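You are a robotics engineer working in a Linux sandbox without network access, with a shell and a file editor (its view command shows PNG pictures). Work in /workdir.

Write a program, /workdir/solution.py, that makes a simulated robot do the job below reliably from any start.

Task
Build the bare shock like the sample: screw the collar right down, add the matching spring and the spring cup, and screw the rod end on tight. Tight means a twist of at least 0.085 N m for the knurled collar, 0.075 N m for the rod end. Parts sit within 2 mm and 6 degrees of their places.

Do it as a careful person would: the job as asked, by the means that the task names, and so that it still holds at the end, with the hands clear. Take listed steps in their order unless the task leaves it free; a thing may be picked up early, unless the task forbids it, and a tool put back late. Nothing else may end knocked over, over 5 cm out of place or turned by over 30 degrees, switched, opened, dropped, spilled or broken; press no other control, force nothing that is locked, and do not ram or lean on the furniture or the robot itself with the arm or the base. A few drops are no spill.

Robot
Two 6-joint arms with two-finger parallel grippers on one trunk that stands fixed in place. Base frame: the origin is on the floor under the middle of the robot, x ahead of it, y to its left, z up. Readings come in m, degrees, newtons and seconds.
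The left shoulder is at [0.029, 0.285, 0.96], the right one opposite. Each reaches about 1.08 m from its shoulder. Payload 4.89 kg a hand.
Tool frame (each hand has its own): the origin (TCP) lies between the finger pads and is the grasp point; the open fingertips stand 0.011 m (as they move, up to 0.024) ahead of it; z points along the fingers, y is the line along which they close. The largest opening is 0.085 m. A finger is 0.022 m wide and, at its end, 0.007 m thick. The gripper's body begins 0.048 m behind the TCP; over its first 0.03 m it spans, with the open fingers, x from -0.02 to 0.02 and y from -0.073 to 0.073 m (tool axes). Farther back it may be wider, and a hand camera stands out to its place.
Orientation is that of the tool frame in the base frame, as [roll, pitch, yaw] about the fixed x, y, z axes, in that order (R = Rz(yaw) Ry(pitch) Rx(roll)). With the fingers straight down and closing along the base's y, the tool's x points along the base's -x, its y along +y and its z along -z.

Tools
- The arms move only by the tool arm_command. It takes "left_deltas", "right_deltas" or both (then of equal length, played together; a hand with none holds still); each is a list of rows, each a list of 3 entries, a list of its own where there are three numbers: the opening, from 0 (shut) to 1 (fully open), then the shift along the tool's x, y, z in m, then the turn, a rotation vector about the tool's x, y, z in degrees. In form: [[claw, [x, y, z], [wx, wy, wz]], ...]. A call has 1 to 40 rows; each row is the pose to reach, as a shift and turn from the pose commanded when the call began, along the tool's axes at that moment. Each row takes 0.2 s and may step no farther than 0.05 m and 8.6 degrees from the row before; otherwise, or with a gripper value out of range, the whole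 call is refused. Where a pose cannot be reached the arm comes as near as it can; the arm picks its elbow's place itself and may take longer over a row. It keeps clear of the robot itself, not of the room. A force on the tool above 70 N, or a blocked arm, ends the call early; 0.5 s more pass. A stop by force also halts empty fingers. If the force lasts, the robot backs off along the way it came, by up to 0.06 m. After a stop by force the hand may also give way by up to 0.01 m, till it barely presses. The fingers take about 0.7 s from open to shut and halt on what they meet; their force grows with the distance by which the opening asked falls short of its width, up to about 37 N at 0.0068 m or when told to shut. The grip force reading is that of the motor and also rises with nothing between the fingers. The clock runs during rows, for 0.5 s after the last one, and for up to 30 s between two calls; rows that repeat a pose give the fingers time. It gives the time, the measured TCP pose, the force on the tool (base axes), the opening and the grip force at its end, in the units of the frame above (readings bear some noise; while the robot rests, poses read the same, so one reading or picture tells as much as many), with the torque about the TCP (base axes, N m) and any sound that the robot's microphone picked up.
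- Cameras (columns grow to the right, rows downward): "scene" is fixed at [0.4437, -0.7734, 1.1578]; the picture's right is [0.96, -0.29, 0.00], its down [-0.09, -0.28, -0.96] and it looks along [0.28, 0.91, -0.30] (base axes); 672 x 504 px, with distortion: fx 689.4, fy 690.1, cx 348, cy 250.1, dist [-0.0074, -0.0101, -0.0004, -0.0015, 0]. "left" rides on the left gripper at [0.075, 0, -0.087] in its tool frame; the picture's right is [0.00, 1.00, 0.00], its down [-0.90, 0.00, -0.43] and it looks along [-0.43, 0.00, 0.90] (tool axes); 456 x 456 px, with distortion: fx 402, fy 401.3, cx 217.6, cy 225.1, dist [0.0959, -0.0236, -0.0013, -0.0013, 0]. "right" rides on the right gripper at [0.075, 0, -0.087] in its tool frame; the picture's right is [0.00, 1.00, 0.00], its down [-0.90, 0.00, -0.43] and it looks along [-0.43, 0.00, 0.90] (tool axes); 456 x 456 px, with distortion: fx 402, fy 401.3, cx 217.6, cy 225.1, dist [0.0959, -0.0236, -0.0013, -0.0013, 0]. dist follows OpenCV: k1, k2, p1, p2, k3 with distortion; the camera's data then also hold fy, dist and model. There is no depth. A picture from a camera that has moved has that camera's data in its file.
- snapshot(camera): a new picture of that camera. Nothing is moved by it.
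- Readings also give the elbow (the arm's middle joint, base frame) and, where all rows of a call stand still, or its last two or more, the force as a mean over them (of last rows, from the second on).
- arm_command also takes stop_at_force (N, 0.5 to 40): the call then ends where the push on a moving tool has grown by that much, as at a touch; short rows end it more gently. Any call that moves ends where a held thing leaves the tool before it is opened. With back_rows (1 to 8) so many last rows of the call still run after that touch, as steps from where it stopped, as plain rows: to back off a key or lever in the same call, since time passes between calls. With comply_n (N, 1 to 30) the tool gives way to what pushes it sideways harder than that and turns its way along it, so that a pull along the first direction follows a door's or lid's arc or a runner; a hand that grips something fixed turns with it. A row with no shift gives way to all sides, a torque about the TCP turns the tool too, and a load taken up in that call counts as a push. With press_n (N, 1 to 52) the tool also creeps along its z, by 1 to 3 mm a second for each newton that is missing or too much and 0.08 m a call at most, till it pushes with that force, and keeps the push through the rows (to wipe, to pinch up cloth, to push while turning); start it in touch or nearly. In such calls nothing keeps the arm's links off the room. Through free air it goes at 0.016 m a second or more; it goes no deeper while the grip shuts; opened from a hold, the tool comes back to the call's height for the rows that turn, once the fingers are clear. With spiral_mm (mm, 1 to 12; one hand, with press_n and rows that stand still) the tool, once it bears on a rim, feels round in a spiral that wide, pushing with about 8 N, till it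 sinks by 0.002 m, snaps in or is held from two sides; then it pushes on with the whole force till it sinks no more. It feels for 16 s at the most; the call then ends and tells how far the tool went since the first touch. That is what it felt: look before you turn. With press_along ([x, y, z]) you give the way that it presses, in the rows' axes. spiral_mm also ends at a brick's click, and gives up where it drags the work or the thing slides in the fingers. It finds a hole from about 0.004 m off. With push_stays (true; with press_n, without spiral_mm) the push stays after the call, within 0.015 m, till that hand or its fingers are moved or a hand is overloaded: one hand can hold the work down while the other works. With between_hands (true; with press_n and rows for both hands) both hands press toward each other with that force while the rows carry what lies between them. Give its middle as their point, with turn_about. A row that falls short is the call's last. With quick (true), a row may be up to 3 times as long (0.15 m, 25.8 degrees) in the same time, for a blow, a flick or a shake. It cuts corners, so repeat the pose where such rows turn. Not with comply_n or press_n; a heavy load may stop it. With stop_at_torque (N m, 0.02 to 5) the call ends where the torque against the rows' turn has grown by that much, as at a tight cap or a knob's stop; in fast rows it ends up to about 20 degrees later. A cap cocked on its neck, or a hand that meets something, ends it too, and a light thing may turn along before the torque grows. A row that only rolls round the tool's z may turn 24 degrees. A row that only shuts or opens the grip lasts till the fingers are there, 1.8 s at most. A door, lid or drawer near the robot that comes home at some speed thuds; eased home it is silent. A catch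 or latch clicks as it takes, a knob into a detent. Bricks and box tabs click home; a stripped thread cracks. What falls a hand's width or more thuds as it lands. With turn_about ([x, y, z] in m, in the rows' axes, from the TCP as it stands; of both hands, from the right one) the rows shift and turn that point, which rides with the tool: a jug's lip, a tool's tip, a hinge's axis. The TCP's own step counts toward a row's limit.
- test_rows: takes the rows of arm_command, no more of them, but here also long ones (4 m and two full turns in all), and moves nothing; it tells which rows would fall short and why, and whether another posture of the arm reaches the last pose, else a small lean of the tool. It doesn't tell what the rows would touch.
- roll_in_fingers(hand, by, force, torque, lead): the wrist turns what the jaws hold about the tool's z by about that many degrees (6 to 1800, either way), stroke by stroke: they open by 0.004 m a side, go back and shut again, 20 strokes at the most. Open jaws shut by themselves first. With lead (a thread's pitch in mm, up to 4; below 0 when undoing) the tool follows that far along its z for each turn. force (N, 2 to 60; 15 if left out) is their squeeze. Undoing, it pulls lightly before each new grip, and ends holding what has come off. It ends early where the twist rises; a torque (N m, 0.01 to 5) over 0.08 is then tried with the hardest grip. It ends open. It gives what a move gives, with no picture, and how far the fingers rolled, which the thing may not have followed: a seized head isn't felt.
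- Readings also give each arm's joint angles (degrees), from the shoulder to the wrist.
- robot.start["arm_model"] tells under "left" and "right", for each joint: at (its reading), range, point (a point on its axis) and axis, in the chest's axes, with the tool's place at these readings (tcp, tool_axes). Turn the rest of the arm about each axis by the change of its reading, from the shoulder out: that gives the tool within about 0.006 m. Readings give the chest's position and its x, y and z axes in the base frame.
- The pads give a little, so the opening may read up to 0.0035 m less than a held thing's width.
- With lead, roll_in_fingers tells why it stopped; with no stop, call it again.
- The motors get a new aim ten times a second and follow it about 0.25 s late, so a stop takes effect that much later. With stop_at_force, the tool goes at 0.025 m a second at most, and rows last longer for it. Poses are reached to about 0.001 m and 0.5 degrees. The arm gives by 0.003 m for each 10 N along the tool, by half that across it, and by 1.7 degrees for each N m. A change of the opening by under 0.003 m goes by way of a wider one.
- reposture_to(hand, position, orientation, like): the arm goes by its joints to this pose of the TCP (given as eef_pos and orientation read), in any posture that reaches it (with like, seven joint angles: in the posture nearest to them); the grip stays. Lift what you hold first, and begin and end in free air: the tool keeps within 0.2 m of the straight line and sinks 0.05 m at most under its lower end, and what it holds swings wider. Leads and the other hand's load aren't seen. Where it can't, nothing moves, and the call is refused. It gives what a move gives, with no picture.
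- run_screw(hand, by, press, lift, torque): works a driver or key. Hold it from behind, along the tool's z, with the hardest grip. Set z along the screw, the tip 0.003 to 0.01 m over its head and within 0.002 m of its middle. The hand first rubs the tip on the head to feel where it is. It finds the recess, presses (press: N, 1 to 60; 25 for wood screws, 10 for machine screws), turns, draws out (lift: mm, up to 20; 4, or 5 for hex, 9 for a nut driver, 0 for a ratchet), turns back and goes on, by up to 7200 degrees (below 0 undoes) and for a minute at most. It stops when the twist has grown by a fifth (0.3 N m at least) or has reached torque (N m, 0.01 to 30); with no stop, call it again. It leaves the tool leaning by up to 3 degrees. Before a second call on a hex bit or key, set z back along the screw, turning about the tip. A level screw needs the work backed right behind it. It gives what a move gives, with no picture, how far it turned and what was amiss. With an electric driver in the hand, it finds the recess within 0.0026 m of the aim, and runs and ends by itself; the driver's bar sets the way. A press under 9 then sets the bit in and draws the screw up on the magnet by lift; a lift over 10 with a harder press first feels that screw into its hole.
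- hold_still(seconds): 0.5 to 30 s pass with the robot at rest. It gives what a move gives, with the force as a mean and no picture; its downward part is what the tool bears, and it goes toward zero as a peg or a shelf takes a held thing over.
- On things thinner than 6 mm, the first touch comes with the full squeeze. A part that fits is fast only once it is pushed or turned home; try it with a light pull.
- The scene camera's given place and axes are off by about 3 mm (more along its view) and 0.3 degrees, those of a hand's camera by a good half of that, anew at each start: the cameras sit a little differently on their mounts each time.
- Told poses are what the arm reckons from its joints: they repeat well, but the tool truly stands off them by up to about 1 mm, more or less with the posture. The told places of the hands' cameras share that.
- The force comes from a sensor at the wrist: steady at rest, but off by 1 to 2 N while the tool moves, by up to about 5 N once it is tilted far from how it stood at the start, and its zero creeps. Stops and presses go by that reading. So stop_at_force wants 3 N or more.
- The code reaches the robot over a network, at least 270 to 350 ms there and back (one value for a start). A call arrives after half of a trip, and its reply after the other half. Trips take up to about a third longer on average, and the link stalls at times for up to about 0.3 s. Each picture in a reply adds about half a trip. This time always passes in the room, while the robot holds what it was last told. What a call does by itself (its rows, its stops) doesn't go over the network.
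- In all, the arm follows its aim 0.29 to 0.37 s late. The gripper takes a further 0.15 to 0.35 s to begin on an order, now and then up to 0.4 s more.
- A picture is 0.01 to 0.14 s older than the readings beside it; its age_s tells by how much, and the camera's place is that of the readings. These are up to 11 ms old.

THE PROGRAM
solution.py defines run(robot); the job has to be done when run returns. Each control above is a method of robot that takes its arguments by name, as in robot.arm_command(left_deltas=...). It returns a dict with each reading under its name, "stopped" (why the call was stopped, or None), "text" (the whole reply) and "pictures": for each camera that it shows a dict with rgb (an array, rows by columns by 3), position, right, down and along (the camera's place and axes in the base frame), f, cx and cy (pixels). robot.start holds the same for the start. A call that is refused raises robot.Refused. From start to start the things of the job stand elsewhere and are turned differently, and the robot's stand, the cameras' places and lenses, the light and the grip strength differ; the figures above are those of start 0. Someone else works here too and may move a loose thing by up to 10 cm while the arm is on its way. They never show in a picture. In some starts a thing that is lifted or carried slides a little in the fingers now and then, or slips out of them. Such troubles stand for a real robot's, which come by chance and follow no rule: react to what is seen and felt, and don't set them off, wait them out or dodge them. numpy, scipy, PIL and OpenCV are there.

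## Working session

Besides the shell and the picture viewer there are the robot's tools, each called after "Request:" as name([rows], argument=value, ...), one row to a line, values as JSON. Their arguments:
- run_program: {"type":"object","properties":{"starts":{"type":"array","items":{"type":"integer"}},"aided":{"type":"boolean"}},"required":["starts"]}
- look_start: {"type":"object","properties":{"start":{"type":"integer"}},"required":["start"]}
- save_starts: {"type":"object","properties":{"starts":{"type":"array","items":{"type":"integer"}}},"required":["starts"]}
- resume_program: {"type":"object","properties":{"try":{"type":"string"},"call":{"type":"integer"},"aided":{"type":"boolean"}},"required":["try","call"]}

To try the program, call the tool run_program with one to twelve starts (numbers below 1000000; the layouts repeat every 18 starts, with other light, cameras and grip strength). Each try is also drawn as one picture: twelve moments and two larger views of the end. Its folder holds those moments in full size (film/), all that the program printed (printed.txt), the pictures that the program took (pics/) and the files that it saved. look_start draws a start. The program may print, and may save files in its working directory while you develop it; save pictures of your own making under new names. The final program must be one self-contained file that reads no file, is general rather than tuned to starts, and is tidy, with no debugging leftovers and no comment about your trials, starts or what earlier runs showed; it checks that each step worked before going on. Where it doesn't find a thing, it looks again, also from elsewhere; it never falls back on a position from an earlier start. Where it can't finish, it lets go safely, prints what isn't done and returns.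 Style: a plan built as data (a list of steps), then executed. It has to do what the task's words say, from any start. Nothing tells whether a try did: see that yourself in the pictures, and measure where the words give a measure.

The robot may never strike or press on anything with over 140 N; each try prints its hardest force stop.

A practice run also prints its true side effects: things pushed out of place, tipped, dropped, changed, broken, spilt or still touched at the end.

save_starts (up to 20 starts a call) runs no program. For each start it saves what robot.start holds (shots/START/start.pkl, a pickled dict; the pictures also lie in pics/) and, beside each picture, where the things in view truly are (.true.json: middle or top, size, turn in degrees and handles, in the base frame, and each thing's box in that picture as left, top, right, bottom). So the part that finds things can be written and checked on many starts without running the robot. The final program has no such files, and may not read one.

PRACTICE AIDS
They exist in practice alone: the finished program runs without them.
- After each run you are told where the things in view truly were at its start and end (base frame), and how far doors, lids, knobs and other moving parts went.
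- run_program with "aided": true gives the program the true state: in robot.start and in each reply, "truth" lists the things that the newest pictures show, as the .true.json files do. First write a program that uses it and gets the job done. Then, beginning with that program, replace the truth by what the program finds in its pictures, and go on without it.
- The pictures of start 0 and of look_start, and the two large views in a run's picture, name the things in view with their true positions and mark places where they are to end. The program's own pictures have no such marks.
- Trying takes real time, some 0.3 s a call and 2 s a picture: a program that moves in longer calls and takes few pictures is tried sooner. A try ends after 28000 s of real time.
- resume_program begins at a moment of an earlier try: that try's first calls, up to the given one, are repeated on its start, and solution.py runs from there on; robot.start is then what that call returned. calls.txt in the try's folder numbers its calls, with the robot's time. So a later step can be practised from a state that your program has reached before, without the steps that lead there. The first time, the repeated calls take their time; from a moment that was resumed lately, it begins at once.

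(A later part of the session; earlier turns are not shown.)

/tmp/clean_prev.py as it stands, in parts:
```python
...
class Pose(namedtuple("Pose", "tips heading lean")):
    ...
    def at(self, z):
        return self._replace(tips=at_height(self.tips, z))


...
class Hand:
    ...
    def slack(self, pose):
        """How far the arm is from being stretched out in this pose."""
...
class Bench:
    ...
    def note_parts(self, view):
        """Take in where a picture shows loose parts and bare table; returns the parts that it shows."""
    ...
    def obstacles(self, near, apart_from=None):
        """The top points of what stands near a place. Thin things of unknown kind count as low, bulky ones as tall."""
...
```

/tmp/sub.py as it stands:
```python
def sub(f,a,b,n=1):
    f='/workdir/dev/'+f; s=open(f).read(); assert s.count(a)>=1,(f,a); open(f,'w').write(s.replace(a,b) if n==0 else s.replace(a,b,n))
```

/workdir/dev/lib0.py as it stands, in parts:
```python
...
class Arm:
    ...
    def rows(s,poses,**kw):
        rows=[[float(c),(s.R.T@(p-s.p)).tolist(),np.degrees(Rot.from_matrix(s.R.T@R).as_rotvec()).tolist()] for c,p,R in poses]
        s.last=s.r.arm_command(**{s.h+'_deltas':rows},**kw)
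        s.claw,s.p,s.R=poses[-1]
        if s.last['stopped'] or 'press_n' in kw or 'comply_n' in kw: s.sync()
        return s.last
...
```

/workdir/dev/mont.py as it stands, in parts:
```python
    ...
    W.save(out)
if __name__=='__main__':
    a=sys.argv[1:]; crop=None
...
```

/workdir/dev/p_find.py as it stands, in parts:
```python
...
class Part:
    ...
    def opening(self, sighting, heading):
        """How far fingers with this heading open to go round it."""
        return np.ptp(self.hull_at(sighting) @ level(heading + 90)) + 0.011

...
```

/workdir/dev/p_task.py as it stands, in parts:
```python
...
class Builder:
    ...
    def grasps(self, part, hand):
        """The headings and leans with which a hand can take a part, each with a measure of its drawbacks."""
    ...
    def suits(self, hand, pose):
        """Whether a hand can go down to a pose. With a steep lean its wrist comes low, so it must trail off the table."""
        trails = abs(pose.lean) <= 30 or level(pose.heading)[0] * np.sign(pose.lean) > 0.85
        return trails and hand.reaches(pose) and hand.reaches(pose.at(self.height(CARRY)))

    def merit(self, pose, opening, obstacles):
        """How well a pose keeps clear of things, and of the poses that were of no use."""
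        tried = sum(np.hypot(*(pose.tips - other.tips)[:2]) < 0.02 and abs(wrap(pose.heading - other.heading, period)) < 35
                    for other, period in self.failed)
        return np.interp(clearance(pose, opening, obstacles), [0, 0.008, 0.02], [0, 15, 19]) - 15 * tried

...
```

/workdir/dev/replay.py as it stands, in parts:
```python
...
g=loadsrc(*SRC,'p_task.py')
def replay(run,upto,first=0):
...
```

```bash
cd /workdir/dev; cat replay.py p_debug.py p_drop.py p_d1.py slips.py tr.sh sub.py; ls /workdir /workdir/tries 2>/dev/null | head -60
```

```text
"""replay(run, upto): a Builder whose bench has taken in the logged pictures up to a call"""
import sys; sys.path.insert(0,'/workdir/dev')
from vt import *
import glob
g=loadsrc(*SRC,'p_task.py')
def replay(run,upto,first=0):
    class R: start=pickle.load(open(sorted(glob.glob('/workdir/shots/*/start.pkl'))[0],'rb'))
    B=g['Builder'](R); b=B.bench; g['SPRING'].tint=np.array([-.344,-.112,.461])
    for p in pickle.load(open('/workdir/runs/%s/log.pkl'%run.replace('_','_start'),'rb')):
        if p['n']>upto or not p['tag'].startswith('look<') or p['hold'] or 'shock_shows' in p['tag'] or 'look_at_stand<put' in p['tag'] or 'look_at_stand<screw' in p['tag']: continue
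        v=g['View'](p,p['mount'],*p['hand'])
        if p['stand']: b.stand=g['Stand'](*p['stand']); b.table=p['table']
        if p['sample']: b.sample=g['Stand'](*p['sample'])
        if not (p['stand'] and p['sample']): b.note_stands(v)
        b.fitted=[q for q in g['PARTS'] if q.name in p['fitted']]
        b.note_parts(v)
    return B


# ================= development only
import pickle as _pk, sys as _sys, traceback as _tb
_run = run
def run(robot):
    LOG = []; F = open('trace.txt', 'w'); T = {}; B = [None]
    def who():
        f = _sys._getframe(2); o = []
        while f and f.f_code.co_name != 'carry_out':
            if f.f_code.co_name not in ('play', 'snapshot', '<lambda>', 'wrapped'): o.append(f.f_code.co_name)
            f = f.f_back
        return '<'.join(o[:3])
    def wrapm(name):
        fn = getattr(robot, name)
        def wrapped(**k):
            r = fn(**k); n[0] += 1
            for t in r.get('truth', []): T[t['name']] = t
            b = B[0]
            if name == 'snapshot':
                h = next(h for h in b.hands if h.side == k['camera'])
                LOG.append(dict(r['pictures'][h.side], hand=(h.read('eef_pos'), h.axes, h.width), mount=h.mount, tag=who(), side=h.side, n=n[0], table=b.bench.table, stand=b.bench.stand and tuple(b.bench.stand),
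                                sample=b.bench.sample and tuple(b.bench.sample), fitted=[p.name for p in b.bench.fitted], hold=b.hold and (b.hold.part.name, b.hold.foot), pose=tuple(h.pose), truth={t['name']: t for t in r.get('truth', [])}))
                F.write('%d PIC#%d %s %s\n' % (n[0], len(LOG) - 1, who(), ' '.join('%s=%s/%s/%s' % (a[:8], t['centre'], t['yaw'], t['tilt']) for a, t in LOG[-1]['truth'].items() if a in ('knurled collar', 'blue coil spring', 'spring cup', 'rod end', 'shock stand'))))
            elif 'time' in r:
                s = 'left' if 'left_deltas' in k else 'right' if 'right_deltas' in k else b.hand.side
                A = Rotation.from_euler('xyz', r[s + '_orientation'], degrees=True).as_matrix(); tp = np.array(r[s + '_eef_pos']) + TIP * A[:, 2]
                F.write('%d t%.0f %s %s tips %.4f %.4f %.4f hd %.1f ln %.1f w %.4f F %s tw %.3f %s %s\n' % (n[0], r['time'], s[0], who(), *tp, np.degrees(np.arctan2(-A[0, 1], A[1, 1])), np.degrees(np.arctan2(-A[2, 0], -A[2, 2])), r[s + '_grip_width'], np.round(r[s + '_ft_force'], 1).tolist(),
                        float(np.array(r[s + '_ft_torque']) @ A[:, 2] / A[2, 2]), {a: v for a, v in k.items() if 'deltas' not in a and a != 'press_along'} or '', (r['stopped'] or '') + (' SOUND ' + str(r['sound']) if r.get('sound') else '')))
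            F.flush(); return r
        setattr(robot, name, wrapped)
    n = [0]
    for m in ('arm_command', 'snapshot', 'hold_still'): wrapm(m)
    init = Builder.__init__
    def new(self, r): init(self, r); B[0] = self
    Builder.__init__ = new
    for nm in ('move', 'feel', 'grip'):
        def mk(fn):
            def wrapped(self, *a, **k):
                before = B[0].hold
                r = fn(self, *a, **k)
                if B[0].hold or fn.__name__ == 'grip' and _sys._getframe(1).f_code.co_name == 'take': self.snapshot()
                return r
            return wrapped
        setattr(Hand, nm, mk(getattr(Hand, nm)))
    import builtins; pr = builtins.print
    globals()['print'] = lambda *a: (pr('[%d]' % n[0], *a), F.write('## ' + ' '.join(map(str, a)) + '\n'))
    globals()['note'] = lambda *a: F.write('# ' + ' '.join(map(str, a)) + '\n')
    try: _run(robot)
    except Exception: pr(_tb.format_exc()[-700:])
    _pk.dump(LOG, open('log.pkl', 'wb')); F.close()


# ================= practice only: knock parts over on purpose and have them righted
_rng = np.random.default_rng()
def topple(self, part, how):
    bench = self.bench
    if how == "flip":
        grasp = self.look_at_part(part); s = bench.loose[part]._replace(rest="upturned"); bench.loose[part] = s
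        hand, grasp = self.choose_grasp(part); self.travel(hand, grasp.at(self.height(CARRY)), opening=part.width + .011)
        assert grasp.lean == 48 or print("no flip grasp") or True
        self.descend(grasp); hand.grip(0); del bench.loose[part]; self.hold = Hold(part, np.zeros(3), grasp)
        pose = self.choose_landing(part, s, grasp); self.set_down(pose); spot = pose.tips
    else:
        self.take(part); hand = self.hand; opts = []
        for _ in range(600):
            spot = bench.spots()[_rng.integers(10)] + np.append(_rng.uniform(-.01, .01, 2), 0)
            pose = Pose(spot + UP * (0.035 if how == "tip" else CARRY), hand.outward(spot) + _rng.uniform(-160, 160), -50 if how == "tip" else self.hold.origin.lean)
            if self.suits(hand, pose) and spot[0] > bench.stand.place[0] - .125:
                ob = bench.obstacles(spot); opts.append((min(np.hypot(*(ob - spot)[:, :2].T).min(), .035) + clearance(pose, .04, ob), pose))
        pose = max(opts, key=lambda o: o[0])[1]; spot = pose.tips
        self.travel(hand, pose.at(self.height(CARRY))); hand.move(pose); self.hold = None; hand.release(); self.rise()
    print("toppled", part.name, how, np.round(spot, 3))
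    with suppress(Trouble):
        self.search(lambda: part in bench.loose, [(spot[0] - .02, spot[1], 0)])
    print("seen", part.name, part in bench.loose and bench.loose[part].rest)

def fetch(self, part):
    if part not in self.bench.loose: return
    self.take(part); self.set_down(self.hold.origin); print("fetched", part.name)

PLAN[2:2 if BUILD else None] = [Step("%s %s" % (n, p.name), f, a) for p, how in DROPS for n, f, a in (("topple", topple, (p, how)), ("fetch", fetch, (p,)))]
TRIES = 3
_carry_out = carry_out
def carry_out(builder, step):
    return _carry_out(builder, step) or step.action in (topple, fetch)
DROPS = [(ROD_END, "tip"), (CUP, "flip"), (COLLAR, "flip"), (SPRING, "tip"), (ROD_END, "tip")]; BUILD = True
"""slips.py PREFIX: what happened round each slip"""
import sys,glob,re,pickle,numpy as np
N={'collar':'knurled collar','spring':'blue coil spring','spring cup':'spring cup','rod end':'rod end'}
for d in sorted(glob.glob('/workdir/runs/%s*'%sys.argv[1])):
    try: T=open(d+'/trace.txt').read().split('\n'); L=pickle.load(open(d+'/log.pkl','rb'))
    except Exception: continue
    for l in T:
        m=re.match(r'(\d+) t(\d+) (\w) (\S+) tips (\S+) (\S+) (\S+) hd (\S+) ln (\S+) w (\S+)',l)
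        if m and 'left the tool' in l:
            n=int(m[1]); B=[p for p in L if p['n']<n and p['hold']]
            if not B or n-B[-1]['n']>3: print(d.split('/')[-1],n,'(not held)'); continue
            k=N[B[-1]['hold'][0]]; f=lambda p:'%s y%.0f t%d'%(p['truth'][k]['centre'],p['truth'][k]['yaw'],p['truth'][k]['tilt']) if k in p['truth'] else '-'
            A=[p for p in L if p['n']>n and k in p['truth']]
            print(d.split('/')[-1],n,'t'+m[2],k,m[4][:18],'row',re.search(r'row (\d+)',l)[1],'stop',m[5],m[6],m[7],'| before',f(B[-1]),'| after',*(f(p)+' @%d'%p['n'] for p in A[:1]), 'SOUND' in l)
#!/bin/bash
# tr.sh RUN from to [name] : compact trace; PIC lines show only the truth of name
awk -v a=$2 -v b=$3 '/^#/{if(on)print;next}{on=($1>=a&&$1<=b)} on' /workdir/runs/${1/_/_start}/trace.txt | python3 -c "
import sys,re
last=''
for l in sys.stdin:
    if 'PIC' in l:
        m=re.search(r'${4:-XXX}=(\[.*?\]\S*)',l)
        if m and m[1]!=last: print('   ',l.split()[0],m[1].replace(' ','')); last=m[1]
    else: print(re.sub(r' t\d+ | tips| tw \S+|\{.*?\}|; the commanded.*|\(\w+ hand\)|0\.(?=\d{4})',' ',l.rstrip()).replace(', ',',').replace('  ',' ')[:150])"
def sub(f,a,b,n=1):
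    f='/workdir/dev/'+f; s=open(f).read(); assert s.count(a)>=1,(f,a); open(f,'w').write(s.replace(a,b) if n==0 else s.replace(a,b,n))
/workdir:
dev
pics
runs
shots
solution.py
start0
```

```bash
cd /workdir/dev; cat vt.py; ./tr.sh 026_100 395 520 "rod end"
```

```text
import pickle,sys,os,numpy as np,cv2
from PIL import Image
D='/workdir/dev/'
def loadsrc(*names):
    g={}
    exec(compile(''.join(open(D+n).read() for n in names),'cat','exec'),g); return g
def logs(pattern='/workdir/runs/009_start*/log.pkl'):
    import glob
    return {f.split('/')[-2]:pickle.load(open(f,'rb')) for f in sorted(glob.glob(pattern))}
def sheet(ims,cols,out='/tmp/z.png'):
    h=max(i.shape[0] for i in ims);w=max(i.shape[1] for i in ims)
    W=np.zeros((h*((len(ims)+cols-1)//cols),w*cols,3),np.uint8)
    for k,i in enumerate(ims): W[k//cols*h:k//cols*h+i.shape[0],k%cols*w:k%cols*w+i.shape[1]]=i
    Image.fromarray(W).save(out)
def show(v): return (np.clip(v.colour*.8,0,1)**.8*255).astype(np.uint8)
SRC=('p_head.py','p_hand.py','p_view.py','p_fit.py','p_shapes.py','p_find.py','p_bench.py')
NOM=(np.array([.075,0,-.0868]),np.array([[0,1,0],[-np.cos(.445),0,-np.sin(.445)],[-np.sin(.445),0,np.cos(.445)]]))
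def startpic(s,side):
    import json; f=f'/workdir/runs/{s}/pics/000_{side}.png'; d=json.load(open(f[:-3]+'json')); d['rgb']=np.array(Image.open(f).convert('RGB')); return d
395 l move<take<put_on  7957 0781 8708 hd 81.2 ln 0.1 w 0244 F [-1.2,-0.4,0.3] 
396 l feel<descend<take  7965 0783 7410 hd 81.2 ln 0.1 w 0244 F [0.0,-0.4,0.3]  
397 l grip<take<put_on  7964 0782 7410 hd 81.2 ln -0.2 w 0109 F [-0.8,-0.6,0.0] 
    398 [0.797,0.079,0.747]/143.0/87
399 l move<rise<travel  7962 0782 8704 hd 81.2 ln -0.2 w 0109 F [-0.6,0.1,0.3] 
    400 [0.796,0.079,0.877]/143.0/87
401 l move<travel<set_down  7694 0333 8707 hd -158.5 ln 0.1 w 0109 F [-0.8,0.2,-0.7] 
    402 [0.769,0.033,0.877]/-91.0/86
403 l feel<set_down<take  7688 0334 7403 hd -158.4 ln 0.1 w 0109 F [-0.3,-0.4,0.6]  stopped in row 28 : the force on the tool changed by as much as wa
    404 [0.768,0.033,0.747]/-91.0/86
405 l move<set_down<take  7687 0333 7412 hd -158.4 ln 0.1 w 0109 F [-0.7,-0.5,0.0] 
    406 [0.768,0.033,0.748]/-91.0/86
407 l grip<release<set_down  7687 0333 7412 hd -158.4 ln 0.1 w 0201 F [-0.3,-0.7,-0.3] 
408 l move<rise<set_down  7690 0334 8704 hd -158.4 ln 0.1 w 0201 F [-0.6,-0.2,-0.6] 
409 l move<travel<search  7486 0328 9609 hd -0.2 ln 0.2 w 0851 F [-0.2,-1.1,0.0] 
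    410 [0.769,0.032,0.746]/-157.0/87
411 l move<travel<look_at_part  7684 0322 8707 hd -158.4 ln 0.4 w 0241 F [-0.2,0.0,0.6] 
413 l move<take<put_on  7702 0328 8708 hd -158.7 ln -0.1 w 0241 F [-0.6,-0.5,0.4] 
414 l feel<descend<take  7686 0331 7412 hd -158.7 ln -0.0 w 0241 F [-0.6,-0.1,0.1]  
415 l grip<take<put_on  7686 0332 7412 hd -158.7 ln -0.0 w 0112 F [-0.5,-0.3,0.0] 
    416 [0.769,0.033,0.747]/-129.0/87
417 l move<rise<travel  7688 0332 8705 hd -158.7 ln -0.0 w 0112 F [-0.5,-0.6,-0.4] 
    418 [0.769,0.033,0.877]/-129.0/87
419 l move<travel<set_down  7688 0332 8705 hd -158.7 ln -0.0 w 0112 F [-0.6,-0.4,0.0] 
421 l feel<set_down<take  7684 0341 7402 hd -158.7 ln -0.0 w 0112 F [-0.6,-0.5,1.1]  stopped in row 28 : the force on the tool changed by as much as w
    422 [0.768,0.034,0.746]/-129.0/87
423 l move<set_down<take  7684 0341 7412 hd -158.7 ln -0.0 w 0112 F [-0.9,-0.3,0.4] 
    424 [0.768,0.034,0.747]/-128.0/87
425 l grip<release<set_down  7684 0341 7412 hd -158.7 ln -0.0 w 0201 F [-0.5,-0.4,0.0] 
426 l move<rise<set_down  7683 0341 8704 hd -158.7 ln -0.0 w 0201 F [-1.0,-0.3,-0.2] 
427 l move<travel<search  7493 0326 9607 hd -0.1 ln 0.0 w 0851 F [-0.6,-0.3,-0.7] 
    428 [0.77,0.034,0.746]/-159.0/87
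429 l move<travel<look_at_part  7691 0339 8707 hd -161.3 ln -0.1 w 0241 F [-1.2,-0.7,0.3] 
431 l move<take<put_on  7704 0340 8711 hd -158.0 ln -0.0 w 0241 F [-0.2,-0.4,-0.2] 
432 l feel<descend<take  7699 0342 7406 hd -158.0 ln 0.1 w 0241 F [-0.1,-0.4,-0.4]  
433 l grip<take<put_on  7699 0342 7407 hd -158.0 ln 0.1 w 0109 F [-0.4,-0.6,-0.3] 
    434 [0.769,0.034,0.747]/129.0/87
435 l move<rise<travel  7698 0344 8711 hd -158.0 ln 0.1 w 0109 F [-0.4,0.0,-0.1] 
    436 [0.769,0.034,0.877]/129.0/87
437 l move<travel<set_down  7689 0339 8710 hd -158.5 ln 0.1 w 0109 F [-0.9,-0.5,0.0] 
    438 [0.768,0.033,0.877]/129.0/87
439 l feel<set_down<take  7689 0334 7402 hd -158.5 ln 0.1 w 0109 F [-0.3,-0.1,1.3]  stopped in row 28 : the force on the tool changed by as much as wa
    440 [0.768,0.033,0.747]/130.0/86
441 l move<set_down<take  7687 0334 7412 hd -158.5 ln 0.1 w 0109 F [-0.3,-0.4,0.1] 
    442 [0.768,0.033,0.748]/130.0/86
443 l grip<release<set_down  7687 0334 7412 hd -158.5 ln 0.1 w 0201 F [-0.3,-0.2,0.1] 
444 l move<rise<set_down  7688 0334 8708 hd -158.5 ln 0.1 w 0201 F [-0.2,-0.3,0.2] 
445 l move<travel<search  7493 0334 9609 hd -0.1 ln 0.0 w 0851 F [-0.1,-0.1,-0.7] 
    446 [0.768,0.034,0.746]/-160.0/87
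447 l move<travel<look_at_part  7676 0342 8711 hd -161.6 ln -0.1 w 0241 F [-0.9,-0.1,-0.1] 
449 l move<take<put_on  7677 0350 8702 hd -159.3 ln 0.2 w 0241 F [-0.9,-0.7,0.1] 
450 l feel<descend<take  7679 0348 7411 hd -159.4 ln 0.2 w 0241 F [-0.4,-0.1,0.5]  
451 l grip<take<put_on  7679 0349 7412 hd -159.4 ln 0.2 w 0109 F [-0.4,-0.4,0.8] 
    452 [0.767,0.034,0.747]/127.0/87
453 l move<rise<travel  7684 0347 8711 hd -159.4 ln 0.2 w 0109 F [-0.7,0.0,-0.2] 
    454 [0.767,0.034,0.877]/127.0/87
455 l move<travel<set_down  7693 0334 8709 hd -158.5 ln -0.1 w 0109 F [-1.1,-0.4,-0.1] 
    456 [0.768,0.033,0.877]/127.0/87
457 l feel<set_down<take  7686 0337 7407 hd -158.5 ln -0.1 w 0109 F [-0.8,-0.2,1.0]  stopped in row 28 : the force on the tool changed by as much as w
    458 [0.767,0.033,0.747]/128.0/87
459 l move<set_down<take  7683 0338 7414 hd -158.5 ln -0.1 w 0109 F [-0.5,-0.2,-0.4] 
    460 [0.767,0.033,0.748]/128.0/87
461 l grip<release<set_down  7683 0338 7414 hd -158.5 ln -0.1 w 0201 F [-0.2,0.1,-0.2] 
462 l move<rise<set_down  7688 0339 8703 hd -158.5 ln -0.1 w 0201 F [-0.1,-0.2,-0.3] 
463 l move<travel<search  7487 0333 9604 hd -0.1 ln 0.0 w 0851 F [-0.1,-0.4,-0.7] 
    464 [0.767,0.034,0.746]/-160.0/87
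465 l move<travel<look_at_part  7669 0349 8708 hd -161.8 ln 0.0 w 0244 F [-1.4,-0.6,0.0] 
467 l move<take<put_on  7677 0355 8706 hd -159.9 ln -0.0 w 0244 F [-1.1,-0.5,-0.1] 
468 l feel<descend<take  7678 0346 7407 hd -159.9 ln -0.0 w 0244 F [-0.7,0.2,0.5]  
469 l grip<take<put_on  7678 0346 7408 hd -159.9 ln -0.0 w 0109 F [-0.4,0.1,0.6] 
471 l move<rise<travel  7677 0346 8710 hd -159.9 ln -0.0 w 0109 F [0.0,-0.3,-0.7] 
    472 [0.767,0.034,0.876]/-160.0/87
473 l move<travel<set_down  7685 0330 8707 hd -158.9 ln -0.0 w 0109 F [-0.6,-0.5,-1.2] 
    474 [0.768,0.033,0.876]/-159.0/87
475 l feel<set_down<take  7692 0335 7408 hd -158.4 ln 0.0 w 0109 F [0.2,-0.6,0.9]  stopped in row 28 : the force on the tool changed by as much as was
    476 [0.768,0.033,0.746]/-159.0/87
477 l move<set_down<take  7688 0334 7419 hd -158.4 ln 0.0 w 0109 F [-0.7,-0.7,0.3] 
    478 [0.768,0.033,0.747]/-159.0/86
479 l grip<release<set_down  7688 0334 7419 hd -158.4 ln 0.0 w 0201 F [-0.7,-0.7,0.0] 
480 l move<rise<set_down  7690 0331 8708 hd -158.4 ln 0.0 w 0201 F [0.0,-0.3,-0.4] 
481 l move<travel<search  7487 0332 9610 hd 0.0 ln 0.2 w 0851 F [0.1,0.6,0.0] 
    482 [0.769,0.033,0.746]/-158.0/87
## put the rod end on: the rod end does not stay on its foot
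483 l move<travel<shock_shows  8388 0378 8703 hd -26.1 ln 25.6 w 0604 F [-1.5,-0.7,-0.2] 
485 l move<travel<shock_shows  8355 0143 8704 hd 8.9 ln 26.0 w 0604 F [-1.0,0.7,-0.5] 
487 l move<travel<shock_shows  8553 0554 8712 hd -61.3 ln 25.8 w 0604 F [-0.9,-0.7,-1.2] 
489 l move<travel<look_at_part  7683 0338 8707 hd -161.4 ln -0.1 w 0244 F [-0.3,-0.4,0.1] 
491 l move<take<put_on  7690 0341 8705 hd -158.2 ln -0.1 w 0244 F [-0.6,-0.1,-0.4] 
492 l feel<descend<take  7687 0336 7407 hd -158.2 ln -0.0 w 0244 F [-0.4,-0.2,0.3]  
493 l grip<take<put_on  7688 0336 7408 hd -158.2 ln -0.1 w 0109 F [0.0,-0.1,0.3] 
    494 [0.769,0.033,0.747]/-114.0/87
495 l move<rise<travel  7687 0335 8706 hd -158.2 ln 0.3 w 0109 F [-0.6,-0.1,0.0] 
    496 [0.769,0.033,0.876]/-115.0/86
497 l move<travel<set_down  7688 0335 8705 hd -158.7 ln -0.2 w 0109 F [-0.9,-0.4,0.0] 
    498 [0.769,0.033,0.876]/-111.0/87
499 l feel<set_down<take  7693 0337 7405 hd -158.7 ln -0.2 w 0109 F [-0.4,-0.5,1.0]  stopped in row 28 : the force on the tool changed by as much as w
    500 [0.769,0.033,0.746]/-114.0/87
501 l move<set_down<take  7691 0335 7415 hd -158.7 ln -0.2 w 0109 F [-0.2,-0.1,-0.1] 
    502 [0.769,0.033,0.747]/-114.0/87
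503 l grip<release<set_down  7691 0335 7415 hd -158.7 ln -0.2 w 0201 F [-0.4,-0.5,-0.4] 
504 l move<rise<set_down  7694 0333 8700 hd -158.7 ln -0.2 w 0201 F [-1.0,-0.6,0.1] 
505 l move<travel<search  7488 0334 9609 hd -0.1 ln 0.0 w 0848 F [-0.1,-0.3,0.4] 
    506 [0.769,0.033,0.746]/-158.0/87
507 l move<travel<look_at_part  7683 0331 8713 hd 21.3 ln -0.1 w 0241 F [-0.9,-0.3,0.4] 
509 l move<take<put_on  7695 0323 8707 hd 19.2 ln -0.1 w 0241 F [-0.6,-0.5,0.0] 
510 l feel<descend<take  7689 0331 7404 hd 19.2 ln -0.1 w 0241 F [-0.2,0.4,0.2]  
511 l grip<take<put_on  7689 0331 7404 hd 19.2 ln -0.1 w 0112 F [-0.1,0.0,0.5] 
    512 [0.769,0.033,0.747]/-112.0/86
513 l move<rise<travel  7691 0330 8707 hd 19.2 ln -0.1 w 0109 F [-1.2,-0.2,0.1] 
    514 [0.769,0.033,0.874]/-22.0/107
515 l move<travel<set_down  7740 - 0144 8708 hd -31.5 ln -0.2 w 0109 F [-0.4,-0.6,0.3] 
    516 [0.774,-0.014,0.874]/-73.0/107
517 l feel<set_down<take  7749 - 0137 7448 hd -31.4 ln -0.1 w 0109 F [-0.6,-0.1,0.5]  stopped in row 28 : the force on the tool changed by as much as 
    518 [0.774,-0.014,0.748]/-74.0/105
519 l move<set_down<take  7745 - 0140 7459 hd -31.4 ln -0.1 w 0109 F [-0.4,0.2,0.0] 
    520 [0.774,-0.014,0.749]/-74.0/105
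```

```bash
cd /workdir/dev; cat > /tmp/t1.py <<'E'
from replay import *
import numpy as np
def show(B,part,top=14):
    s=B.bench.loose.get(part); print(s)
    for p,x in B.bench.loose.items(): print('  ',p.name,np.round(x.place,3),x.rest,round(x.yaw))
    ob=B.bench.obstacles(s.place,part); rows=[]
    for hand in B.hands:
        for heading,lean,dr in B.grasps(part,hand):
            lowest=g['PAD']*np.sin(np.radians(lean))-.0003
            pose=g['Pose'](s.place+g['UP']*max(lowest,part.hold*(s.rest=='upright')),heading,lean)
            op=part.opening(s,heading)
            rows.append((round(B.merit(pose,op,ob)-dr,1),hand.side,round(heading),lean,B.suits(hand,pose),round(g['clearance'](pose,op,ob),4),round(hand.slack(pose),3),round(hand.slack(pose.at(.87)),3)))
    for r in sorted(rows,reverse=True)[:top]: print(r)
if __name__=='__main__':
    for n in (410,506):
        B=replay('026_100',n); show(B,g['ROD_END'])
E
PYTHONPATH=. python3 /tmp/t1.py
```

```text
Traceback (most recent call last):
  File "/tmp/t1.py", line 1, in <module>
    from replay import *
  File "/workdir/dev/replay.py", line 3, in <module>
    from vt import *
  File "/workdir/dev/vt.py", line 1, in <module>
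    import pickle,sys,os,numpy as np,cv2
ModuleNotFoundError: No module named 'cv2'
```

```bash
cd /workdir/dev; echo $PYTHONPATH; cp /tmp/t1.py opts.py; python3 opts.py
```

```text
Sighting(place=array([0.7683678 , 0.03243563, 0.74077844]), rest='lying', yaw=np.float64(201.50916393875067), misfit=0.7020339425155736)
   collar [ 0.809 -0.061  0.741] upright -1
   spring [0.789 0.046 0.741] upright -2
   spring cup [0.779 0.177 0.741] upright 0
   rod end [0.768 0.032 0.741] lying 202
(np.float64(5.0), 'right', 22, 30, np.True_, 0.0028, np.float64(0.205), np.float64(0.199))
(np.float64(4.2), 'left', 22, 30, np.True_, 0.0028, np.float64(0.193), np.float64(0.184))
(np.float64(0.8), 'right', 22, 0, np.True_, 0.0047, np.float64(0.086), np.float64(0.066))
(np.float64(0.8), 'left', 22, 0, np.True_, 0.0047, np.float64(0.119), np.float64(0.099))
(np.float64(0.8), 'left', -158, 0, np.True_, 0.0047, np.float64(0.119), np.float64(0.099))
(np.float64(-9.4), 'right', 112, 0, np.True_, 0.0008, np.float64(0.086), np.float64(0.066))
(np.float64(-9.4), 'right', -68, 0, np.True_, 0.0008, np.float64(0.086), np.float64(0.066))
(np.float64(-9.4), 'left', 112, 0, np.True_, 0.0008, np.float64(0.119), np.float64(0.099))
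(np.float64(-9.4), 'left', -68, 0, np.True_, 0.0008, np.float64(0.119), np.float64(0.099))
Sighting(place=array([0.76872687, 0.03280434, 0.74078175]), rest='lying', yaw=np.float64(201.26773712963384), misfit=0.44095459718404256)
   collar [ 0.809 -0.061  0.741] upright -1
   spring [0.789 0.046 0.741] upright -2
   spring cup [0.779 0.177 0.741] upright 0
   rod end [0.769 0.033 0.741] lying 201
(np.float64(6.5), 'right', 21, 30, np.True_, 0.0036, np.float64(0.204), np.float64(0.199))
(np.float64(5.8), 'left', 21, 30, np.True_, 0.0036, np.float64(0.193), np.float64(0.185))
(np.float64(0.2), 'right', 21, 0, np.True_, 0.0044, np.float64(0.085), np.float64(0.066))
(np.float64(0.2), 'left', 21, 0, np.True_, 0.0044, np.float64(0.119), np.float64(0.099))
(np.float64(0.2), 'left', -159, 0, np.True_, 0.0044, np.float64(0.119), np.float64(0.099))
(np.float64(-10.4), 'right', 111, 0, np.True_, 0.0003, np.float64(0.085), np.float64(0.066))
(np.float64(-10.4), 'right', -69, 0, np.True_, 0.0003, np.float64(0.085), np.float64(0.066))
(np.float64(-10.4), 'left', 111, 0, np.True_, 0.0003, np.float64(0.119), np.float64(0.099))
(np.float64(-10.4), 'left', -69, 0, np.True_, 0.0003, np.float64(0.119), np.float64(0.099))
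```

```bash
cd /workdir/dev; python3 - <<'E'
from sub import sub
sub('replay.py',"        b.note_parts(v)","        for q in b.fitted: b.loose.pop(q,None)\n        b.note_parts(v)")
E
python3 opts.py; ./tr.sh 026_100 255 395 "rod end" | cut -c1-130
```

```text
Sighting(place=array([0.7683678 , 0.03243563, 0.74077844]), rest='lying', yaw=np.float64(201.50916393875067), misfit=0.7020339425155736)
   rod end [0.768 0.032 0.741] lying 202
(np.float64(11.0), 'right', 22, 0, np.True_, 0.02, np.float64(0.086), np.float64(0.066))
(np.float64(11.0), 'left', 22, 0, np.True_, 0.02, np.float64(0.119), np.float64(0.099))
(np.float64(11.0), 'left', -158, 0, np.True_, 0.02, np.float64(0.119), np.float64(0.099))
(np.float64(6.4), 'right', 112, 0, np.True_, 0.0151, np.float64(0.086), np.float64(0.066))
(np.float64(6.4), 'right', -68, 0, np.True_, 0.0151, np.float64(0.086), np.float64(0.066))
(np.float64(6.4), 'left', 112, 0, np.True_, 0.0151, np.float64(0.119), np.float64(0.099))
(np.float64(6.4), 'left', -68, 0, np.True_, 0.0151, np.float64(0.119), np.float64(0.099))
(np.float64(5.0), 'right', 22, 30, np.True_, 0.0028, np.float64(0.205), np.float64(0.199))
(np.float64(4.2), 'left', 22, 30, np.True_, 0.0028, np.float64(0.193), np.float64(0.184))
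Sighting(place=array([0.76872687, 0.03280434, 0.74078175]), rest='lying', yaw=np.float64(201.26773712963384), misfit=0.44095459718404256)
   rod end [0.769 0.033 0.741] lying 201
(np.float64(11.0), 'right', 21, 0, np.True_, 0.02, np.float64(0.085), np.float64(0.066))
(np.float64(11.0), 'left', 21, 0, np.True_, 0.02, np.float64(0.119), np.float64(0.099))
(np.float64(10.9), 'left', -159, 0, np.True_, 0.0196, np.float64(0.119), np.float64(0.099))
(np.float64(6.5), 'right', 111, 0, np.True_, 0.0154, np.float64(0.085), np.float64(0.066))
(np.float64(6.5), 'right', 21, 30, np.True_, 0.0036, np.float64(0.204), np.float64(0.199))
(np.float64(6.5), 'right', -69, 0, np.True_, 0.0154, np.float64(0.085), np.float64(0.066))
(np.float64(6.5), 'left', 111, 0, np.True_, 0.0154, np.float64(0.119), np.float64(0.099))
(np.float64(6.5), 'left', -69, 0, np.True_, 0.0154, np.float64(0.119), np.float64(0.099))
(np.float64(5.8), 'left', 21, 30, np.True_, 0.0036, np.float64(0.193), np.float64(0.185))
255 l move<park<travel  4503 5257 9994 hd -0.2 ln 0.1 w 0851 F [-0.9,-0.1,-0.3] 
256 r move<travel<search  5800 - 1996 9600 hd 23.0 ln 9.9 w 0848 F [-1.1,0.1,-0.3] 
257 r move<travel<search  6992 - 2004 9606 hd 0.0 ln 0.0 w 0848 F [-0.8,0.1,0.0] 
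    258 [0.8,0.101,0.752]/-98.0/176
259 r move<travel<search  6601 0298 9606 hd 0.1 ln 0.1 w 0848 F [-0.3,-0.1,-0.1] 
261 r move<park<travel  4493 - 5249 9996 hd -0.0 ln -0.1 w 0848 F [-0.4,0.2,-0.1] 
262 l move<travel<search  7007 1703 9609 hd -21.3 ln 10.0 w 0851 F [-1.6,-0.4,0.1] 
263 l move<travel<search  8201 1703 9605 hd -49.8 ln -0.1 w 0851 F [-0.8,0.0,-0.3] 
265 l move<park<travel  4506 5259 1.0000 hd -0.2 ln 0.1 w 0851 F [-0.5,-0.3,-0.4] 
266 r move<travel<search  7002 - 1204 9602 hd 24.9 ln 9.9 w 0848 F [-1.0,0.5,-0.4] 
267 r move<travel<search  8208 - 1200 9610 hd 59.8 ln 0.1 w 0848 F [-0.6,-0.3,0.1] 
269 r move<park<travel  4506 - 5253 9991 hd -0.0 ln 0.1 w 0848 F [0.1,0.3,-0.3] 
270 l move<travel<search  6200 0504 9617 hd -33.4 ln 10.1 w 0851 F [-0.8,0.4,-0.8] 
271 l move<travel<search  7400 0500 9608 hd -74.8 ln -0.1 w 0851 F [-0.6,0.3,-0.3] 
273 l move<travel<search  7401 - 0306 9612 hd 74.9 ln -0.0 w 0851 F [-0.3,0.1,0.3] 
275 l move<travel<look_at_part  8016 1056 8711 hd 147.2 ln -0.0 w 0347 F [0.0,-0.7,-0.2] 
277 l move<travel<search  7814 1058 9607 hd -22.8 ln 0.1 w 0851 F [-1.2,0.4,0.3] 
279 l move<travel<search  7702 1200 9607 hd 0.1 ln 0.1 w 0851 F [-0.2,-0.2,-0.1] 
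281 l move<park<travel  4507 5252 1.0009 hd -0.2 ln 0.3 w 0851 F [-0.5,-0.4,-0.4] 
282 r move<travel<search  6493 - 0697 9609 hd 30.7 ln 10.0 w 0848 F [-0.8,0.1,0.0] 
283 r move<travel<search  7696 - 0700 9613 hd 0.3 ln 0.2 w 0848 F [-0.6,0.0,-0.2] 
285 r move<travel<look_at_part  7994 1015 8708 hd 111.3 ln 6.0 w 0251 F [0.0,0.3,0.1] 
286 r feel<descend<look_at_part  7995 1015 7956 hd 111.2 ln 6.1 w 0251 F [-0.3,0.3,0.8]  
## put the rod end on: the rod end does not stay where it is seen
288 r move<rise<let_go  8001 1017 8704 hd 111.2 ln 6.1 w 0251 F [0.1,0.2,-0.3] 
289 r move<travel<shock_shows  8402 0017 8712 hd 28.5 ln 26.2 w 0604 F [-1.2,1.3,-1.0] 
291 r move<travel<shock_shows  8572 - 0162 8708 hd 63.3 ln 26.2 w 0604 F [-0.8,1.3,-0.5] 
293 r move<travel<shock_shows  8355 0248 8706 hd -6.6 ln 26.1 w 0604 F [-2.0,0.5,-1.1] 
295 r move<park<travel  4495 - 5249 9999 hd 0.2 ln -0.1 w 0604 F [-0.6,0.7,-0.1] 
296 l move<travel<look_at_part  6788 1019 9396 hd -27.2 ln 9.8 w 0244 F [-0.7,0.4,-0.7] 
297 l move<travel<look_at_part  7984 1013 8700 hd -10.6 ln 1.9 w 0244 F [-0.3,-0.5,-0.7] 
298 l feel<descend<look_at_part  7993 1011 7960 hd -10.1 ln 1.9 w 0244 F [-0.3,-0.6,0.1]  
300 l move<rise<travel  7992 1008 8713 hd -10.1 ln 2.0 w 0244 F [-1.1,-0.5,-0.3] 
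301 l move<travel<search  7778 1015 9606 hd -23.5 ln 0.1 w 0851 F [-0.3,-0.5,-0.4] 
303 l move<travel<search  7697 1204 9609 hd -0.0 ln 0.2 w 0851 F [-0.4,0.4,-0.3] 
305 l move<park<travel  4502 5253 1.0003 hd 0.1 ln -0.1 w 0851 F [-0.6,-0.1,-0.2] 
306 r move<travel<search  6508 - 0700 9607 hd 30.4 ln 10.1 w 0851 F [-0.8,0.0,-0.3] 
307 r move<travel<search  7711 - 0702 9603 hd 0.1 ln -0.1 w 0851 F [-0.7,0.4,0.4] 
309 r move<travel<look_at_part  7991 1004 8703 hd 108.0 ln 5.7 w 0251 F [-0.1,0.2,0.5] 
310 r feel<descend<look_at_part  7993 1016 7955 hd 107.9 ln 5.7 w 0251 F [0.2,0.5,0.6]  
312 r move<rise<travel  7998 1017 8704 hd 107.9 ln 5.7 w 0251 F [0.1,-0.1,-0.1] 
313 r move<travel<look_at_part  7990 1013 8713 hd 87.7 ln 6.1 w 0224 F [0.0,0.1,-0.2] 
314 r feel<descend<look_at_part  7989 1013 7950 hd 87.8 ln 6.1 w 0224 F [-0.5,0.3,0.5]  
316 r move<rise<park  7990 1013 8701 hd 87.8 ln 6.1 w 0224 F [-0.4,0.6,-0.2] 
317 r move<park<travel  4482 - 5244 9995 hd -0.0 ln 0.2 w 0224 F [-0.2,0.6,0.1] 
318 l move<travel<search  6585 1008 9607 hd -28.2 ln 10.0 w 0851 F [-0.8,0.0,0.1] 
319 l move<travel<search  7787 1019 9606 hd 35.3 ln 0.2 w 0851 F [-0.2,-0.2,0.2] 
321 l move<travel<look_at_part  8000 1003 8708 hd 40.1 ln 2.0 w 0224 F [-0.4,-0.1,0.3] 
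322 l feel<descend<look_at_part  8000 1002 7956 hd 40.6 ln 2.0 w 0224 F [-0.8,-0.5,1.0]  
324 l move<rise<travel  8004 0999 8709 hd 40.6 ln 2.0 w 0224 F [-0.1,-0.3,-0.4] 
325 l move<travel<look_at_part  7995 1011 8709 hd -167.4 ln 2.1 w 0224 F [-0.8,0.3,0.2] 
326 l feel<descend<look_at_part  8000 1005 7956 hd -167.3 ln 2.1 w 0224 F [-0.6,-0.2,0.3]  
328 l move<rise<travel  7999 1012 8709 hd -167.3 ln 2.1 w 0224 F [-0.5,-0.1,-0.4] 
329 l move<travel<search  7796 1014 9612 hd -23.3 ln -0.1 w 0851 F [0.0,0.3,-0.3] 
331 l move<travel<search  7700 1200 9604 hd -0.2 ln 0.2 w 0851 F [-0.1,-0.3,0.0] 
333 l move<park<travel  4496 5249 9994 hd -0.2 ln -0.0 w 0851 F [-0.2,-0.4,0.2] 
334 r move<travel<search  6505 - 0701 9607 hd 30.6 ln 9.9 w 0851 F [-1.0,0.4,0.1] 
335 r move<travel<search  7713 - 0705 9613 hd -0.0 ln 0.2 w 0851 F [-1.0,-0.3,0.0] 
337 r move<park<travel  4496 - 5245 9991 hd -0.1 ln -0.3 w 0851 F [-0.9,0.6,-0.1] 
338 l move<travel<search  5809 2699 9600 hd -15.8 ln 9.8 w 0851 F [-0.9,-0.4,-0.4] 
339 l move<travel<search  7002 2702 9605 hd 0.1 ln -0.0 w 0851 F [-0.7,-0.1,0.2] 
341 l move<park<travel  4501 5256 9998 hd -0.1 ln 0.2 w 0851 F [-0.2,-0.3,0.2] 
342 r move<travel<search  5785 - 1996 9609 hd 23.0 ln 9.8 w 0851 F [-0.8,0.5,-0.4] 
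343 r move<travel<search  7003 - 2003 9619 hd -0.2 ln 0.2 w 0851 F [-0.8,0.0,-0.1] 
345 r move<travel<search  6604 0297 9606 hd -0.1 ln 0.3 w 0851 F [-0.2,-0.4,0.4] 
347 r move<park<travel  4510 - 5250 1.0006 hd 0.2 ln -0.0 w 0851 F [-0.1,0.3,0.4] 
348 l move<travel<search  7001 1698 9601 hd -21.6 ln 10.1 w 0851 F [-0.3,0.1,0.1] 
349 l move<travel<search  8199 1703 9603 hd -49.9 ln -0.1 w 0851 F [0.1,-0.1,0.3] 
351 l move<park<travel  4502 5253 1.0003 hd -0.1 ln -0.1 w 0851 F [-0.2,-0.6,0.1] 
352 r move<travel<search  7011 - 1202 9602 hd 25.2 ln 9.9 w 0851 F [-1.2,0.5,-0.1] 
353 r move<travel<search  8201 - 1206 9617 hd 60.0 ln 0.1 w 0851 F [-0.7,-0.2,0.4] 
355 r move<park<travel  4489 - 5243 9992 hd -0.2 ln 0.2 w 0851 F [-0.2,0.1,-0.1] 
356 l move<travel<search  6205 0500 9599 hd -33.3 ln 10.0 w 0851 F [-0.5,0.0,0.4] 
357 l move<travel<search  7400 0503 9601 hd -75.0 ln 0.2 w 0851 F [-0.6,-0.6,0.1] 
359 l move<travel<search  7399 - 0298 9606 hd 74.8 ln 0.2 w 0851 F [0.8,-0.3,0.0] 
## put the rod end on: not everything that is needed can be seen
361 l move<travel<shock_shows  8404 0375 8709 hd -26.1 ln 26.1 w 0601 F [-0.9,-0.4,-0.8] 
363 l move<travel<shock_shows  8352 0139 8705 hd 9.2 ln 26.0 w 0601 F [-0.7,0.3,0.3] 
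365 l move<travel<shock_shows  8559 0555 8713 hd -61.0 ln 26.0 w 0601 F [-0.8,-0.9,-0.7] 
367 l move<travel<search  7700 1202 9603 hd -0.1 ln -0.0 w 0851 F [0.1,-0.2,0.1] 
369 l move<park<travel  4505 5251 1.0002 hd -0.2 ln 0.1 w 0851 F [-0.1,-0.7,0.1] 
370 r move<travel<search  6487 - 0701 9592 hd 30.6 ln 9.6 w 0851 F [-1.1,0.2,0.5] 
371 r move<travel<search  7701 - 0694 9613 hd -0.0 ln 0.0 w 0851 F [-0.3,0.5,0.4] 
373 r move<travel<look_at_part  7995 1026 8709 hd 31.9 ln 6.0 w 0224 F [-0.8,0.1,0.0] 
374 r feel<descend<look_at_part  7995 1023 7966 hd 31.9 ln 6.0 w 0224 F [-0.1,0.5,0.7]  
376 r move<take<put_on  8000 1011 7966 hd 26.5 ln 6.0 w 0224 F [-0.6,0.1,0.1] 
377 r feel<descend<take  8009 1018 7716 hd 26.5 ln 6.0 w 0224 F [-0.3,0.3,1.6]  stopped in row 8 : the force on the tool changed b
## put the rod end on: the hand met something on its way down
378 r move<rise<let_go  8001 1011 8700 hd 26.6 ln 6.0 w 0224 F [-0.8,0.1,-0.1] 
379 r move<travel<shock_shows  8398 0007 8714 hd 28.1 ln 26.1 w 0604 F [-0.7,1.3,-0.4] 
    380 [0.796,0.079,0.746]/82.0/87
381 r move<travel<shock_shows  8575 - 0169 8704 hd 63.3 ln 26.0 w 0604 F [-0.3,1.0,-0.2] 
383 r move<travel<shock_shows  8357 0245 8709 hd -6.5 ln 26.2 w 0604 F [-1.7,0.1,-0.7] 
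385 r move<park<travel  4503 - 5248 9990 hd -0.2 ln -0.0 w 0604 F [0.0,0.4,0.8] 
386 l move<travel<look_at_part  6797 1007 9413 hd -27.3 ln 9.9 w 0244 F [-0.4,-0.3,-0.1] 
387 l move<travel<look_at_part  8002 1003 8712 hd -63.6 ln 2.0 w 0244 F [-0.6,0.1,0.3] 
388 l feel<descend<look_at_part  8010 1005 7962 hd -63.6 ln 2.1 w 0244 F [-0.2,-0.4,0.7]  
390 l move<rise<travel  8005 1005 8707 hd -63.6 ln 2.1 w 0244 F [-0.4,-0.3,-0.1] 
391 l move<travel<search  7805 1007 9616 hd -23.5 ln 0.1 w 0848 F [0.1,-0.6,-0.1] 
393 l move<travel<look_at_part  7951 0788 8709 hd 81.3 ln 0.1 w 0244 F [-0.4,-0.2,0.5] 
395 l move<take<put_on  7957 0781 8708 hd 81.2 ln 0.1 w 0244 F [-1.2,-0.4,0.3] 
```

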